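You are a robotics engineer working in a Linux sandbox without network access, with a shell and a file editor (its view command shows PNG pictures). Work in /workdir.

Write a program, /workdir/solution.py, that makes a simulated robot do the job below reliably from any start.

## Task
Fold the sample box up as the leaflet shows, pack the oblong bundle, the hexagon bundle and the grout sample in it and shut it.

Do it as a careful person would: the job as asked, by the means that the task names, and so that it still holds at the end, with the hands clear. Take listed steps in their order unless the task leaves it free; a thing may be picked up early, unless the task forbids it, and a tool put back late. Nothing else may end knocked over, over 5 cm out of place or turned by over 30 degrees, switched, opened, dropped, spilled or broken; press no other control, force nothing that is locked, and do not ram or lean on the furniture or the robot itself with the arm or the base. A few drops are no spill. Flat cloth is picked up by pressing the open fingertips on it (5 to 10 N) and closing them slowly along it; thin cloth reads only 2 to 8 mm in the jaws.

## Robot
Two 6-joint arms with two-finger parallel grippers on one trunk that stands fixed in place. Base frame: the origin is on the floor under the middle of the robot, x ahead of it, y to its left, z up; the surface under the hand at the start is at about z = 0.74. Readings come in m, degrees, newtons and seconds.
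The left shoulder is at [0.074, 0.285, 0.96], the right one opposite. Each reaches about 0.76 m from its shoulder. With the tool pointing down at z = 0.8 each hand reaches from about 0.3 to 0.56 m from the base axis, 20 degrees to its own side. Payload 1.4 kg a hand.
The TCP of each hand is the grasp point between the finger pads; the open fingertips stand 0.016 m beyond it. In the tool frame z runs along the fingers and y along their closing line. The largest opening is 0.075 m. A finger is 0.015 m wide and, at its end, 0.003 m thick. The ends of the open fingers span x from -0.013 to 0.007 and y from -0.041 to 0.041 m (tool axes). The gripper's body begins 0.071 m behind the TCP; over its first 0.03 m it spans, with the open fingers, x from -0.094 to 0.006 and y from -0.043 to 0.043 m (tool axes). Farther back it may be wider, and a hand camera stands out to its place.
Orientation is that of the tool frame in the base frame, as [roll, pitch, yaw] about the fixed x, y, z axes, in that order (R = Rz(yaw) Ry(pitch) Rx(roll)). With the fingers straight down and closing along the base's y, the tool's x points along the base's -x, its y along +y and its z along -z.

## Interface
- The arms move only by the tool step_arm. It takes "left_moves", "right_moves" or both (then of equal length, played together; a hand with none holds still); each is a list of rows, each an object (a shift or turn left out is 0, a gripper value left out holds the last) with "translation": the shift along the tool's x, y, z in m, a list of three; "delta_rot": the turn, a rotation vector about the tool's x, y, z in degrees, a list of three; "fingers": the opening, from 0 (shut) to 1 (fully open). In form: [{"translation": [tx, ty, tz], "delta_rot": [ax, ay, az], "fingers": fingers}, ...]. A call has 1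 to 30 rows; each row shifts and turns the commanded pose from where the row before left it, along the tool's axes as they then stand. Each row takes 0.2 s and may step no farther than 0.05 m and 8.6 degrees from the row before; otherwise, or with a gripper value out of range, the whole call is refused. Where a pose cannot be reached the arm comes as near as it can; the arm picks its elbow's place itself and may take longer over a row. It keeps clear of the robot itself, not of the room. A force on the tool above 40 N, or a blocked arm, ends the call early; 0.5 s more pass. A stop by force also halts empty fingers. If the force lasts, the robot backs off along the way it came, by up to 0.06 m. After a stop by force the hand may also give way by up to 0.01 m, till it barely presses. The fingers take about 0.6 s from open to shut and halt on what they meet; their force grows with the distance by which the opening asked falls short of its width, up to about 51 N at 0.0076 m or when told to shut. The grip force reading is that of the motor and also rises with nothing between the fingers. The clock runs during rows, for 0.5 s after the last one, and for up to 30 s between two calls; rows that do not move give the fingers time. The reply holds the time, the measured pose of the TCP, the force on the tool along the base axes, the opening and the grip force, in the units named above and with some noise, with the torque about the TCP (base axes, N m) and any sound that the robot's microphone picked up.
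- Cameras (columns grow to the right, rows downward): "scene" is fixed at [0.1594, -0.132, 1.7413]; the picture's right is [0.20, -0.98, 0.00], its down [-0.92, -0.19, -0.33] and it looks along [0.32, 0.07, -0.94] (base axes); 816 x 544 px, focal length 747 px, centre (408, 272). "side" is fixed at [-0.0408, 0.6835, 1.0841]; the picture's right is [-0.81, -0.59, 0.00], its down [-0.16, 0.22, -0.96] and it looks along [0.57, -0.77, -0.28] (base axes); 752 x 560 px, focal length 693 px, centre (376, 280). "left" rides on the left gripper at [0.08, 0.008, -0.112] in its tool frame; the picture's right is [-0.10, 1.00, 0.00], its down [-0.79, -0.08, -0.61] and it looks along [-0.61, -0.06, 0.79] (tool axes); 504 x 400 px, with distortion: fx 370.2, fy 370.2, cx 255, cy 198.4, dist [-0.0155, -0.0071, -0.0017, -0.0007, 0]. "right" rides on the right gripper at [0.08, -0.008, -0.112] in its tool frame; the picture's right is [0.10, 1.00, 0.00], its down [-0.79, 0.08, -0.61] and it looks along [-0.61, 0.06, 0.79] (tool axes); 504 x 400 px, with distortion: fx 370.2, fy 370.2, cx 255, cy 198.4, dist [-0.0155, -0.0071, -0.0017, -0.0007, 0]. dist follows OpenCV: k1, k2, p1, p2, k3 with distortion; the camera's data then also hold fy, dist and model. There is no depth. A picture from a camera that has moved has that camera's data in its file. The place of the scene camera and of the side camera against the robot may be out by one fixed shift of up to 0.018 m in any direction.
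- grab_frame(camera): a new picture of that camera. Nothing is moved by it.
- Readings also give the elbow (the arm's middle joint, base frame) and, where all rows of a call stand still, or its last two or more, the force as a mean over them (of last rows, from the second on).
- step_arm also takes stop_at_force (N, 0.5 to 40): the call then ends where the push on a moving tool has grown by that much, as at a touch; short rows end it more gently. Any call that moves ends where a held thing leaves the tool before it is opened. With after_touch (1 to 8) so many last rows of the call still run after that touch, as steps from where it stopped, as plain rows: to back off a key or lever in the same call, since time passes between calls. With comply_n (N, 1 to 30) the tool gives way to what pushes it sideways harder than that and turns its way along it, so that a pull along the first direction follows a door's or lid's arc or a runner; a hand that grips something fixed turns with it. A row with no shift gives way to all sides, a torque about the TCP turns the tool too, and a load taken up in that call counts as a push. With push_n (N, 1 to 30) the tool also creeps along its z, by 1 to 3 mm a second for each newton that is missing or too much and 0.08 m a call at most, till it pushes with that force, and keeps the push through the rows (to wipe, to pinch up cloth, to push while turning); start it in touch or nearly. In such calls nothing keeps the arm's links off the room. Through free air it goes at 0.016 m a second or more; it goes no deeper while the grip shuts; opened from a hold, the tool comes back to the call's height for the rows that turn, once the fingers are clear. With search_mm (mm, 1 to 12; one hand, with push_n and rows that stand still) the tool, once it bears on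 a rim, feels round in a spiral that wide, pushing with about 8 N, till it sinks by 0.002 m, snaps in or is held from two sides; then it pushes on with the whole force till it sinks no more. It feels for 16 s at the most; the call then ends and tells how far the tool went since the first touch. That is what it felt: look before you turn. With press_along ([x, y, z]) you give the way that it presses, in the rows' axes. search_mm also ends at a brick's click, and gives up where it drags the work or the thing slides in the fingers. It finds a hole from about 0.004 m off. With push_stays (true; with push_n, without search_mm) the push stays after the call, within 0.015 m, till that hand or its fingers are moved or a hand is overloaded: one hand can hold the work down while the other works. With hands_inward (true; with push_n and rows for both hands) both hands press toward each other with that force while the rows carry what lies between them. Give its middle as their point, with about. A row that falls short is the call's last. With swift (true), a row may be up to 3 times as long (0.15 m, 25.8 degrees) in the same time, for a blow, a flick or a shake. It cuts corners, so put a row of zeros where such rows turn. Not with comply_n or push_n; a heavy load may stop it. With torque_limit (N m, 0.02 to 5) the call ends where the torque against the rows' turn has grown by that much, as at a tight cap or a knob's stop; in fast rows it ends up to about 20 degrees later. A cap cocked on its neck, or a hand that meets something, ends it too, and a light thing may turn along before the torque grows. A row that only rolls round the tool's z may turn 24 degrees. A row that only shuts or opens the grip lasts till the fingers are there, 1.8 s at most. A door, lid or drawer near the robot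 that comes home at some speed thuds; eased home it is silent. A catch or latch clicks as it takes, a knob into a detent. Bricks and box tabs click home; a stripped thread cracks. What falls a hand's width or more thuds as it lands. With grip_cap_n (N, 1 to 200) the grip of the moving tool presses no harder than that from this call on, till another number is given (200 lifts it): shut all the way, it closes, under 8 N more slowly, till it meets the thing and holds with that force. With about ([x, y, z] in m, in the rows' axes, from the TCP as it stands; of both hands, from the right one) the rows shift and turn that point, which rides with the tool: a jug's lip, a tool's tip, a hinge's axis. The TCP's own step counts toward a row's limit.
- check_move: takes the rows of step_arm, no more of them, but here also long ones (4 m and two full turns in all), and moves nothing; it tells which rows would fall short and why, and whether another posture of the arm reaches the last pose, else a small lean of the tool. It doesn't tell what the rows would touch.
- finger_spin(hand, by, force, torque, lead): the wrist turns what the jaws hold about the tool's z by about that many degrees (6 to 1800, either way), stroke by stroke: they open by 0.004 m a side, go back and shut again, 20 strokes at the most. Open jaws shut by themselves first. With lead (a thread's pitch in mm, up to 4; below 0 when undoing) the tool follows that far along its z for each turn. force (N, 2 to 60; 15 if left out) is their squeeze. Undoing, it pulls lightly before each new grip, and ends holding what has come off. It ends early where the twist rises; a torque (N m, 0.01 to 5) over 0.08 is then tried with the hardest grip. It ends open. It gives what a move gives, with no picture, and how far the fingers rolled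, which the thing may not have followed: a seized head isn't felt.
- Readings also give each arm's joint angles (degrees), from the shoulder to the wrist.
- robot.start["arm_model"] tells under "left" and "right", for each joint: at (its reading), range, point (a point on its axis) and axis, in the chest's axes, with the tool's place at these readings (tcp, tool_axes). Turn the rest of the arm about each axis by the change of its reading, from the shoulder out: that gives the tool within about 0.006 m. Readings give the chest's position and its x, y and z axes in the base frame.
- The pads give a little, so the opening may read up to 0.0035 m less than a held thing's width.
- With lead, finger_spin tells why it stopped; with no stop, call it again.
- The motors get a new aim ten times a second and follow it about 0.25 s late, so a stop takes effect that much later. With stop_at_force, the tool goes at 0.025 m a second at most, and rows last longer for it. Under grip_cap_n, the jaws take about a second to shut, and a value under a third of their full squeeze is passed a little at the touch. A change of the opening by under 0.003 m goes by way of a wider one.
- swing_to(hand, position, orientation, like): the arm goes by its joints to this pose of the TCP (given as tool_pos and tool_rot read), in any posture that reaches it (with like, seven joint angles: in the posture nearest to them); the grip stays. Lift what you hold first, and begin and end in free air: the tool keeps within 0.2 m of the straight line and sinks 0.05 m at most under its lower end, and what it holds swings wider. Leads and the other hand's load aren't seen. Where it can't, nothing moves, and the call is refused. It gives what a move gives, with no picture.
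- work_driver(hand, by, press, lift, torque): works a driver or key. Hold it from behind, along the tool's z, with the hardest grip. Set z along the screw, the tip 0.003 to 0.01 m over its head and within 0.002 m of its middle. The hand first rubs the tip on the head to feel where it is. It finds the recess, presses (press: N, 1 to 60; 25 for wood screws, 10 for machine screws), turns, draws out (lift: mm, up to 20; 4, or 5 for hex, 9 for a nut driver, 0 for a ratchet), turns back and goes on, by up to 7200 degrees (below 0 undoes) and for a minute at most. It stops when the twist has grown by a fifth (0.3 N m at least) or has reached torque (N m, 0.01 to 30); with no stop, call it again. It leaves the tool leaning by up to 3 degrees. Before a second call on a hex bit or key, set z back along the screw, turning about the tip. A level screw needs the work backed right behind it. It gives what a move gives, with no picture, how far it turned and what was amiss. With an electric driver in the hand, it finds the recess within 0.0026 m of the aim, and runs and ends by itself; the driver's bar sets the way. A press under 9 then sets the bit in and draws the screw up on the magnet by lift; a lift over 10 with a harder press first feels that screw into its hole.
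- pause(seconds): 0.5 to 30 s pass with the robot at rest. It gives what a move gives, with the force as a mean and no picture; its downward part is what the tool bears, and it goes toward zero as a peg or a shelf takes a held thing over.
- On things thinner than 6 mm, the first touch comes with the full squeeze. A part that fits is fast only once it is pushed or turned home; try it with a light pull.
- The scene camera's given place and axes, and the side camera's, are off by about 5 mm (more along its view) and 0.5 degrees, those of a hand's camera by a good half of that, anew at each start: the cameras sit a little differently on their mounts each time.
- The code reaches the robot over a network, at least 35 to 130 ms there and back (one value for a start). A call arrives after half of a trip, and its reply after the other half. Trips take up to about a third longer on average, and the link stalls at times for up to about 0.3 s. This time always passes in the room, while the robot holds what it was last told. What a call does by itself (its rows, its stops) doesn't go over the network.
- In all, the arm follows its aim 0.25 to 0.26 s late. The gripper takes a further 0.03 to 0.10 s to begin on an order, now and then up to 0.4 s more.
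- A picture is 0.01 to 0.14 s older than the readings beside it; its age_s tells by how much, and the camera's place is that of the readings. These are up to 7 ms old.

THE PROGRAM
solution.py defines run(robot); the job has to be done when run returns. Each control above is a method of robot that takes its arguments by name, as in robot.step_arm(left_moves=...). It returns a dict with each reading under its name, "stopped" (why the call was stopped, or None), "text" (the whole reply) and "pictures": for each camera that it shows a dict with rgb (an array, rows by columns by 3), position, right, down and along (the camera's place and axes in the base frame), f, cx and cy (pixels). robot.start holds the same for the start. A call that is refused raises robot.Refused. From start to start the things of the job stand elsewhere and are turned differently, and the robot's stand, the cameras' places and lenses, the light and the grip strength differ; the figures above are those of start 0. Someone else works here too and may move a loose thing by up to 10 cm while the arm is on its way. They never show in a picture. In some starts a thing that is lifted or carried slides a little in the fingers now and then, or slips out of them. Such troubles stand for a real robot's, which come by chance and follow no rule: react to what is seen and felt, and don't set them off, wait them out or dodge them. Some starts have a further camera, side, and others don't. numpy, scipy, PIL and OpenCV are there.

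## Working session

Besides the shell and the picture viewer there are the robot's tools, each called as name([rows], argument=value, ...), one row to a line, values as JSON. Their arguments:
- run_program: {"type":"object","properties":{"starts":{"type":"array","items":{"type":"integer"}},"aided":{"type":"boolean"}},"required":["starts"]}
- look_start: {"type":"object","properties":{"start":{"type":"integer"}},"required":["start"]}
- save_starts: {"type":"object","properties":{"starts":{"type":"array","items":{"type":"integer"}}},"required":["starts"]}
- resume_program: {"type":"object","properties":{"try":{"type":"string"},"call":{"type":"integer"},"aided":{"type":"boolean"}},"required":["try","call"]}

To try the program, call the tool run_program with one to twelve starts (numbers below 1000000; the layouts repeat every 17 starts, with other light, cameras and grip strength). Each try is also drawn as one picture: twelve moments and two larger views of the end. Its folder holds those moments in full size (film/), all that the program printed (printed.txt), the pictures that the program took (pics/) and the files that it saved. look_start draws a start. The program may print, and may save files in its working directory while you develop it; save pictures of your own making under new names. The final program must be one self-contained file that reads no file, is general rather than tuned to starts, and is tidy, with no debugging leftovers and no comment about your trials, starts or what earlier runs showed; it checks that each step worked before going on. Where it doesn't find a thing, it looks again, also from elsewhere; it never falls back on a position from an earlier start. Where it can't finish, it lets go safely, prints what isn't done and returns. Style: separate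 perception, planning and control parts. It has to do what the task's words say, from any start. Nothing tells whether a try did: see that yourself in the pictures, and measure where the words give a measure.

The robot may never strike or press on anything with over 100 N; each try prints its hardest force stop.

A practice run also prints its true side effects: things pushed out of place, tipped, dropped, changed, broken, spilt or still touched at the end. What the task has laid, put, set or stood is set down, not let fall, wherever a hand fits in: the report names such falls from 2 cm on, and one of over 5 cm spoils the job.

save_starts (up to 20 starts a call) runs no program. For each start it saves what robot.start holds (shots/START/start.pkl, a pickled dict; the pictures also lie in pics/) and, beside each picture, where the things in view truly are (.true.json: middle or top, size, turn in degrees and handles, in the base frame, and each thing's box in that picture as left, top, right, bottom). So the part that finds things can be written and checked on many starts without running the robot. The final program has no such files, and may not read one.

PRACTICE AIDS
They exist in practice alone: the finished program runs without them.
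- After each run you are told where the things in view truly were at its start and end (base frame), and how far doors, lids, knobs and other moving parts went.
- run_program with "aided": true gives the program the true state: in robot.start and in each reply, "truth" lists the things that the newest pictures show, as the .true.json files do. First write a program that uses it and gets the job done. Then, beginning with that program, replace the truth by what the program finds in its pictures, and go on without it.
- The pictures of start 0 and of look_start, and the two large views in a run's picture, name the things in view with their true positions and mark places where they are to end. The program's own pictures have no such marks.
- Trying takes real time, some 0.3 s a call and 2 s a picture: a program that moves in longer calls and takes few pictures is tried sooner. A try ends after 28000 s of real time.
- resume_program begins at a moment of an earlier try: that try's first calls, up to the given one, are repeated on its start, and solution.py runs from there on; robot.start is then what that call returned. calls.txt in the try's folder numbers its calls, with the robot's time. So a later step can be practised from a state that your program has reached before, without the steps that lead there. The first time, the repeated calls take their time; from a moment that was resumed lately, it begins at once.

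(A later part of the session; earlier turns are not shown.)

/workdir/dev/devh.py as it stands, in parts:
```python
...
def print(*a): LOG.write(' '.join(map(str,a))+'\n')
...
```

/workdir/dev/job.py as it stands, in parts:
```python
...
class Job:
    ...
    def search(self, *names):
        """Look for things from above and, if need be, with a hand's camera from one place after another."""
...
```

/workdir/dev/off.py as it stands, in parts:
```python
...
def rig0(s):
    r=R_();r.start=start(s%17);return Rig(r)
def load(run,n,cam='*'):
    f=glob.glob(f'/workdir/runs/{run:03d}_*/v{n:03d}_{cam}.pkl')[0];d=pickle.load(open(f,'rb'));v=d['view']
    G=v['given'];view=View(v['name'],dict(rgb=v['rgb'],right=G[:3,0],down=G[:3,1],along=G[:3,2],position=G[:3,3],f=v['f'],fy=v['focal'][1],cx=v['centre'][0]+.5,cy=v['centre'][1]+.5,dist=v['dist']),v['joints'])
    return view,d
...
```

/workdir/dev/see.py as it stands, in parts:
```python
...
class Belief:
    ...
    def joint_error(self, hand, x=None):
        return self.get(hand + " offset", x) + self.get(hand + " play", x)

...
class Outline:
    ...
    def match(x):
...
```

View /tmp/m.png

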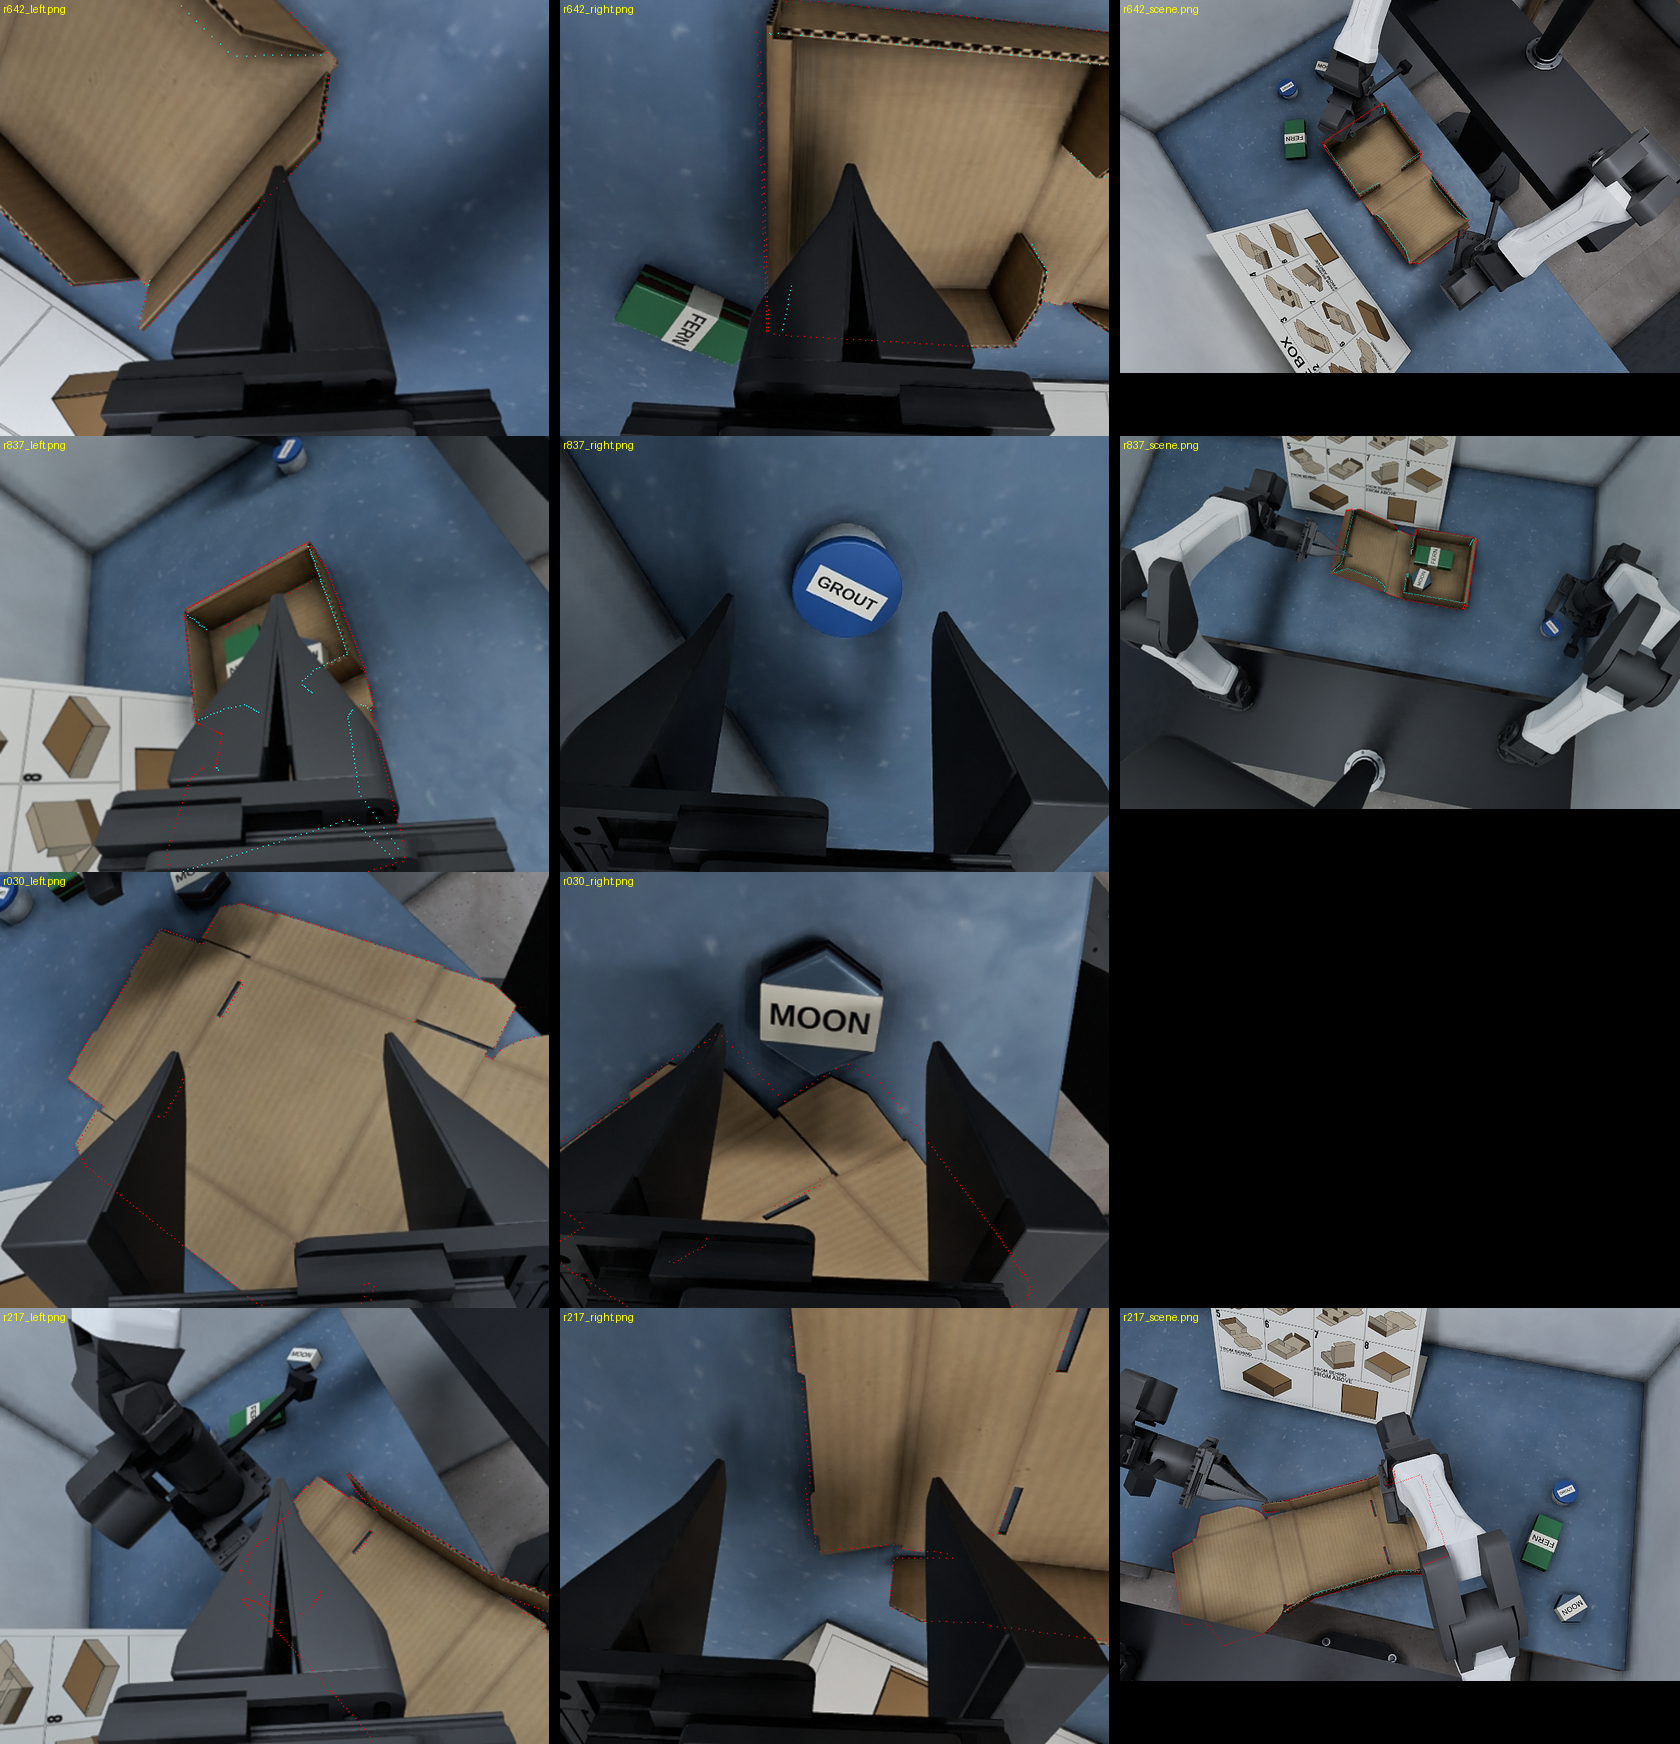

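```bash
cd /workdir; grep -E "^(63[6-9]|64[2-4]) LOOK" runs/040_start8/log.txt | cut -c1-200; grep -E "^(77[5-7]) LOOK" runs/040_start1/log.txt | cut -c1-200; python3 - <<'E'
import sys;sys.path.insert(0,'/workdir/dev')
from replay import *
b=rig0(8).belief
for r,ns in(('040_start8',('636_left','642_left','679_left')),('040_start1',('775_left',))):
  for n in ns:
    d=pickle.load(open(f'/workdir/runs/{r}/v{n}.pkl','rb'));print(n,b.joint_error('left',d['before'][0]),b.joint_error('left',d['after'][0]),d['hands']['left'][0])
E
sed -n '/^class Fold/,/^def holders/p' dev/plan.py | sed -n '14,75p'
```

```text
636 LOOK left ok [428.1 -68.    0.1] ([0.422, -0.064], 0.0, 0) front=90/90 top=92/92 inner=88/88 back=18/18 flap=63/63 near=90/90 nfe=90/90 nbe=88 nw=100/100 far=90/90 ffe=90/90 fbe=88/88 fw=100
637 LOOK right ok [427.9 -68.3   0. ] ([0.422, -0.064], 0.0, 0) front=89/90 top=92/92 inner=88/88 back=18/18 flap=63/63 near=90/90 nfe=90/90 nbe=88 nw=100/100 far=90/90 ffe=90/90 fbe=88/88 fw=100
638 LOOK scene ok [427.8 -67.9   0.1] ([0.422, -0.064], 0.0, 0) front=89/90 top=92/92 inner=87/88 back=18/18 flap=63/63 near=90/90 nfe=90/90 nbe=88 nw=100/100 far=90/90 ffe=90/90 fbe=88/88 fw=100
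639 LOOK scene ok [427.8 -67.9   0.1] ([0.422, -0.064], 0.0, 0) front=89/90 top=92/92 inner=88/88 back=18/18 flap=63/63 near=90/90 nfe=90/90 nbe=88 nw=100/100 far=90/90 ffe=90/90 fbe=88/88 fw=100
642 LOOK left ok [427.6 -67.2   0.2] ([0.422, -0.064], 0.0, 4) front=90/90 top=92/92 inner=88/88 back=18 flap=63/63 near=90/90 nfe=90/90 nbe=88/88 nw=100/100 far=90/90 ffe=90/90 fbe=88 fw=100
643 LOOK right ok [427.6 -67.1   0.2] ([0.422, -0.064], 0.0, 4) front=90/90 top=92/92 inner=88/88 back=18 flap=63/63 near=90/90 nfe=90/90 nbe=88/88 nw=100/100 far=90/90 ffe=90/90 fbe=88 fw=100
644 LOOK scene ok [427.5 -67.2   0.1] ([0.422, -0.064], 0.0, 4) front=89/90 top=92/92 inner=88/88 back=18 flap=63/63 near=90/90 nfe=90/90 nbe=88/88 nw=100/100 far=90/90 ffe=90/90 fbe=88 fw=100
775 LOOK left NO [430.7 -73.5  -0.5] ([0.435, -0.074], -1.0, 4) front=89/89 top=89/89 inner=90/90 back=18 flap=61/61 near=91/91 nfe=90/90 nbe=88/88 nw=103/103 far=89/89 ffe=90/90 fbe=88 fw=96
776 LOOK right ok [430.7 -73.4  -0.4] ([0.435, -0.074], -1.0, 4) front=89/89 top=89/89 inner=90/90 back=18 flap=61/61 near=91/91 nfe=90/90 nbe=88/88 nw=103/103 far=89/89 ffe=90/90 fbe=88 fw=96
777 LOOK scene NO [430.7 -73.4  -0.4] ([0.435, -0.074], -1.0, 4) front=89/89 top=89/89 inner=90/90 back=18 flap=61/61 near=91/91 nfe=90/90 nbe=88/88 nw=103/103 far=89/89 ffe=90/90 fbe=88 fw=96
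636_left [ 0.7 -0.5  0.5 -2.3  1.3  2.1] [ 0.7 -0.5  0.5 -2.2  1.3  2. ] [ 21.7  -4.1 121.8  38.3 100.2  17.7]
642_left [ 0.7 -0.5  0.5 -2.2  1.3  2.1] [ 1.3 -0.6  0.5 -2.3 -0.1  2.5] [ -1.5  25.9 109.7  46.2  73.   40.7]
679_left [ 0.8 -0.6  0.6 -2.3  1.1  2.2] [ 0.8 -0.5  0.6 -2.3  1.1  2.3] [  3.4  22.9 107.6  49.8  74.4  45.7]
775_left [ 0.5 -0.1  0.5  0.7  2.1  0.7] [ 0.5 -0.1  0.5  0.7  2.1  0.7] [ -0.5  26.8 107.7  43.6  71.8  43. ]
                for x in np.linspace(start, over, count)]

    def corner(self, angles, place):
        return apply(panel_frames(angles)[self.panel], self.edge + np.multiply.outer(place, self.along))

    def berth(self, angles):
        """How far outside the edge the fingers come down, and from how high: the lid's flap may hang over it."""
        edge = self.corner(angles, 0.0)
        end = FOLDS["flap"].corner(angles, 0.0) if self.panel == "lid" else edge
        return 0.011 + 1.3 * max((end - edge) @ self.outward + 0.006 * (self.panel == "lid"), 0), max(end[2] + 0.025, HOVER)

    def at_edge(self, axes, angles, place, depth):
        """Fingertip places that bring the fingers' side against the edge, with their end this far below it."""
        corner = self.corner(angles, place)
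        return corner - (1 - self.along) * leading(axes, -self.outward, min(depth, max(corner[..., 2].min() - 0.001, 0)))

    def on_face(self, axes, angles, place, depth, tips=None):
        """Fingertip places that touch the outer face; or, for given places, how deep they would sink into it."""
        frame, ring = panel_frames(angles)[self.panel], PANELS[self.panel][3]
        spot = self.edge - depth * self.outward + np.multiply.outer(place, self.along) if tips is None else \
            apply(inv(frame), tips)
        points = np.einsum("nij,mj->nmi", frame[:3, :3].T @ axes, SHUT_FINGERS) + spot[:, None]
        over = ((points[..., :2] > ring.min(0) + 0.001) & (points[..., :2] < ring.max(0) - 0.001)).all(2)
        over &= (points - self.edge) @ self.outward < -0.001
        sunk = np.where(over, points[..., 2], -1).max(1)
        return apply(frame, spot - sunk[:, None] * Z) if tips is None else sunk

    def tips(self, axes, angles, place, depth):
        """Fingertip places that touch the panel without sliding on it as it turns."""
        face = self.on_face(axes, angles, place, depth)
        if (panel_frames(angles)[self.panel][:3, :3] @ self.outward) @ self.outward < -0.2:
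            return face
        edge = self.at_edge(axes, angles, place, depth)
        return np.where((self.on_face(axes, angles, place, depth, edge) > 0.001)[:, None], face, edge)

    def normal(self, angles):
        return panel_frames(angles)[self.panel][:3, 2]

    def ramp(self, axes):
        """By how many degrees the fingers' leading side slopes up under a low edge."""
        low, high = (leading(axes, -self.outward, up) for up in (0.006, 0.02))
        return np.degrees(np.arctan2((high - low) @ self.outward, 0.014))

    def push(self, angles, rest, ramp):
        """The force that holds the panel at these angles, no steeper than friction on the fingers allows."""
        way, steepest = self.normal(angles), np.radians(ramp + 20)
        if way[2] > np.sin(steepest):
            way = np.sin(steepest) * Z - np.cos(steepest) * self.outward
        frames, (_, point, axis, _) = panel_frames(angles), PANELS[self.crease]
        arm = apply(frames[self.panel], self.edge - self.depth / 2 * self.outward) - apply(frames[self.crease], [*point, 0])
        lever = np.cross(arm, way) @ frames[self.crease][:3, :3] @ axis
        return way * crease_moment(self.crease, angles[self.crease], rest) / max(lever, 0.02)


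FOLDS = {"flap": Fold("flap", "flap", (0, FLAP_END), (0, 1), (-0.045, 0, 0.045)),
         "front": Fold("front", "inner", (0, INNER_END), (0, -1), (-0.015, 0.015), 0.016, 34),
         "back": Fold("back", "lid", (0, FLAP_V + CARD / 2), (0, 1), (-0.05, 0, 0.05), 0.022)}
for _side, _s in (("near", -1), ("far", 1)):
    FOLDS[_side] = Fold(_side, _side, (_s * (HALF_U + WALL), 0), (_s, 0), (-0.055, 0, 0.055), 0.016)
    _name = _side + " wing"
    FOLDS[_name] = Fold(_name, _name, (_s * WING_END, 0), (_s, 0), (0.2, 0.225, 0.248), 0.012)
    for _name, _t in ((_side + " front ear", -1), (_side + " back ear", 1)):
```

```bash
cd /workdir; python3 - <<'E'
import glob,re,collections
C=collections.defaultdict(list)
for f in sorted(glob.glob('runs/03[679]_*/log.txt')+glob.glob('runs/040_*/log.txt')):
    plan=''
    for l in open(f):
        if l.startswith('PLAN'): plan=re.match(r'PLAN \d+ (\D*)',l)[1][:14]
        m=re.search(r'LOOK \w+ \w+ \[.*?\] \(\[.*?\], [-\d.]+, (\d+)\)',l)
        if m and int(m[1])>0:
            b=re.search(r' back=(-?\d+)',l);C[plan].append((int(m[1]),b and int(b[1])))
for k,v in C.items(): print(k,sorted(collections.Counter(v).items(),key=str))
E
```

```text
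lift front  [((27, None), 2), ((99, None), 1)]
slide [  [((10, None), 2), ((14, None), 2)]
slide [ [((31, None), 1)]
near back ear  [((1, -3), 2), ((1, -4), 3), ((3, None), 4), ((7, -8), 1), ((8, -2), 2), ((8, -8), 1)]
roll  [((15, 8), 3), ((7, 3), 1), ((9, 3), 1)]
lid lift  [((1, None), 2)]
far front ear  [((16, -2), 2), ((24, -3), 1), ((25, -3), 1)]
back  [((4, 13), 3), ((4, 18), 6)]
```

```bash
cd /workdir; cat dev/fake.py | cut -c1-220; sed -n '/^def pushers/,/^def ear_states/p;/^OUTLOOKS/,/^def plan_watch/p' dev/plan.py
```

```text
# dry run of solution.py with an ideal robot (no contacts, no pictures): finds crashes
import sys,os;os.makedirs('/tmp/dry',exist_ok=True);os.chdir('/tmp/dry');sys.path.insert(0,'/workdir/dev')
from util import start,truth
exec(open('/workdir/solution.py').read())
S=int(sys.argv[1])
class Fake:
    class Refused(Exception):pass
    def __init__(s):
        s.start=start(S);s.r={k:v for k,v in s.start.items() if k!='pictures'};s.r.update(text='time_s: 0',stopped=None,pictures={})
        s.T={h:pose(Rot.from_euler('xyz',s.r[h+'_tool_rot'],degrees=True).as_matrix(),s.r[h+'_tool_pos']) for h in HANDS}
    def step_arm(s,**kw):
        for h in HANDS:
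            for r in kw.get(h+'_moves',[]):
                assert np.linalg.norm(r['translation'])<=.05 and np.linalg.norm(r['delta_rot'])<=8.6
                s.T[h]=s.T[h]@pose(Rot.from_rotvec(r['delta_rot'],degrees=True).as_matrix(),r['translation']);s.r[h+'_width']=max(r['fingers']*OPEN,s.min)
            H=J.rig.hands[h];T=H.arm.forward(H.aimed)
            s.r[h+'_tool_pos']=T[:3,3];s.r[h+'_tool_rot']=Rot.from_matrix(T[:3,:3]).as_euler('xyz',degrees=True)
        s.r['time_s']+=.5+.2*len(kw.get('left_moves') or kw.get('right_moves'));return s.r
    min=0
    def check_move(s,**kw): return dict(text='time_s: 0')
    def pause(s,seconds): s.r['time_s']+=seconds;return s.r
    def grab_frame(s,camera): return dict(text='time_s: 0',pictures=s.start['pictures'])
class D(Dev):
    def look(s,*c):
        if s.lifting and len(c)==2 and s.spy.n>s.lifting[1]+7: s.set(**({s.lifting[0]:16} if s.lifting[0]!='front' else dict(top=6,inner=15)))
    lifting=None
    def check(s,t):pass
    def trace(s,*a):pass
    def spot(s,v,n,*a):
        if n not in s.things: t=truth(S)[n];s.things[n]=pose(turn(Z,t['yaw']),t['centre'])
        return True
    def feel_thing(s,*a):pass
    def set_down(s,h): print("SETDOWN")
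    def set(s,**k):
        for a,v in k.items(): s.belief.reset(a,v,.3)
    def lift(s,c): s.lifting=(c,s.spy.n);Dev.lift(s,c);s.lifting=None
    def fold(s,c,o,*a): Dev.fold(s,c,o,*a);s.set(**{c:{'near':87,'far':87,'front':33,'back':48,'flap':60}.get(c,100)})
    def turn_ear(s,c): Dev.turn_ear(s,c);s.set(**{c:85})
    def roll_front(s): Dev.roll_front(s);s.set(front=90,top=81,inner=98)
    def lift_lid(s): Dev.lift_lid(s);s.set(back=16,lid=2)
    def shut(s): Dev.shut(s);s.set(back=90,lid=90)
J=D(Fake())
try: J.do_all()
except Failure as e: print('FAILURE',e)
def pushers(scene, fold, states):
    """Shut hands that push a panel through these states."""
    cost = (tilt_of(LEANS) / 45) ** 2 + shortfall(fold.ramp(LEANS), -12, 14)
    leans, cost = LEANS[np.isfinite(cost)], cost[np.isfinite(cost)]
    axes, place = np.repeat(leans, len(fold.places), 0), np.tile(fold.places, len(leans))
    tips = np.stack([fold.tips(axes, state, place, fold.depth) for state in states], 1)
    outside, above = fold.berth(states[0])
    start = tips[:, 0] + outside * fold.outward
    keys = tool_poses(axes[:, None], np.concatenate([start[:, None], start[:, None], tips], 1))
    keys[:, 0, 2, 3] += np.maximum(above - start[:, 2], 0.04)
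    checks = [(0, None, ())] + [(0, state, ["table", *fold.family]) for state in states[:1] + states]
    return options(scene, keys, checks, np.repeat(cost, len(fold.places)), place)


def plan_fold(scene, crease, states):
    """A worker that pushes the panel through these states, and a holder."""
    fold = FOLDS[crease]
    workers = pushers(scene, fold, states)
    if "wing" in crease or crease == "flap":
        spots = grid((-0.048, -0.02, 0.02, 0.048), (0.178, 0.2, 0.225))
    else:
        spots = grid((-0.05, -0.025, 0, 0.025, 0.05), (-0.042, -0.03) if crease == "back" else (-0.055, -0.025, 0, 0.03, 0.06))
    spots = spots[((at_height(spots, 0) - fold.edge) @ fold.outward > -0.18) | (crease in ("front", "back"))]
    held = holders(scene, spots, [states[0], states[len(states) // 2], states[-1]], workers)
    return best_pair(scene, workers, held, lambda worker, holder: 2 * float(
        shortfall(-abs(holder.made_of @ fold.along - worker.made_of), -0.065, -0.01)))


def is_flat(angles, crease, least=0.0115):
    """Whether a panel's edge lies too low for a finger to get under it."""
    return FOLDS[crease].corner(angles, 0.0)[2] < least


def folding_cost(scene, crease, over):
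    lift = plan_lift(scene, crease)[0] if is_flat(scene.angles, crease) else 0.0
    lifted = {**scene.angles, crease: max(scene.angles[crease], 14)}
    return lift + plan_fold(scene, crease, FOLDS[crease].states(lifted, over, 5))[0] if np.isfinite(lift) else lift


def pinching(axes, frame, spot):
    """Tool poses that hold a panel's spot between the fingertips, with these axes in the flat blank."""
    return frame @ tool_poses(axes, spot + CARD / 2 * Z)


def plan_pinch(scene, crease, states, jaws=JAWS, twist=np.eye(4), shifts=(), pitches=range(-36, 37, 9), count=12):
    """Hands that come down over a standing panel, perhaps askew, and hold it through these states or shifts of the box."""
    fold, depth = FOLDS[crease], 0.02
    grips = np.array([aim(-fold.outward, s * fold.along) @ turn(Y, pitch) for s in (-1, 1) for pitch in pitches])
    axes, place = np.repeat(grips, len(fold.places), 0), np.tile(fold.places, len(grips))
    spots = fold.edge - depth * fold.outward + np.outer(place, fold.along)
    first, *frames = [panel_frames({**scene.angles, **state})[fold.panel] for state in [{}] + states]
    keys = np.stack([pinching(axes, first @ twist, spots + out * fold.outward) for out in (depth + 0.025, 0)] +
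                    [pinching(axes, frame, spots) for frame in frames + [shift @ first for shift in shifts]], 1)
    met = [crease] + [name for name in fold.family if scene.angles[name] < 20]
    checks = [(jaws, None, ()), (jaws, None, met)] + [(CARD, state, met) for state in states]
    checks += [(JAWS, None, PANELS)] * len(shifts)
    return options(scene, keys, checks, (axes[:, :, 2] @ fold.along) ** 2, list(zip(axes, spots)), count=count)


def ear_states(ear, first, goal, count):
OUTLOOKS = np.array([turn(Z, azimuth) @ turn(Y, elevation) @ aim(X, -Y) @ turn(Z, roll) for azimuth in range(0, 360, 15)
                     for elevation in (28, 40, 52, 66, 80) for roll in (-50, -25, 0, 25, 50)])


def plan_watch(scene, hand, mount, target, now, avoid=None, distance=0.33):
```

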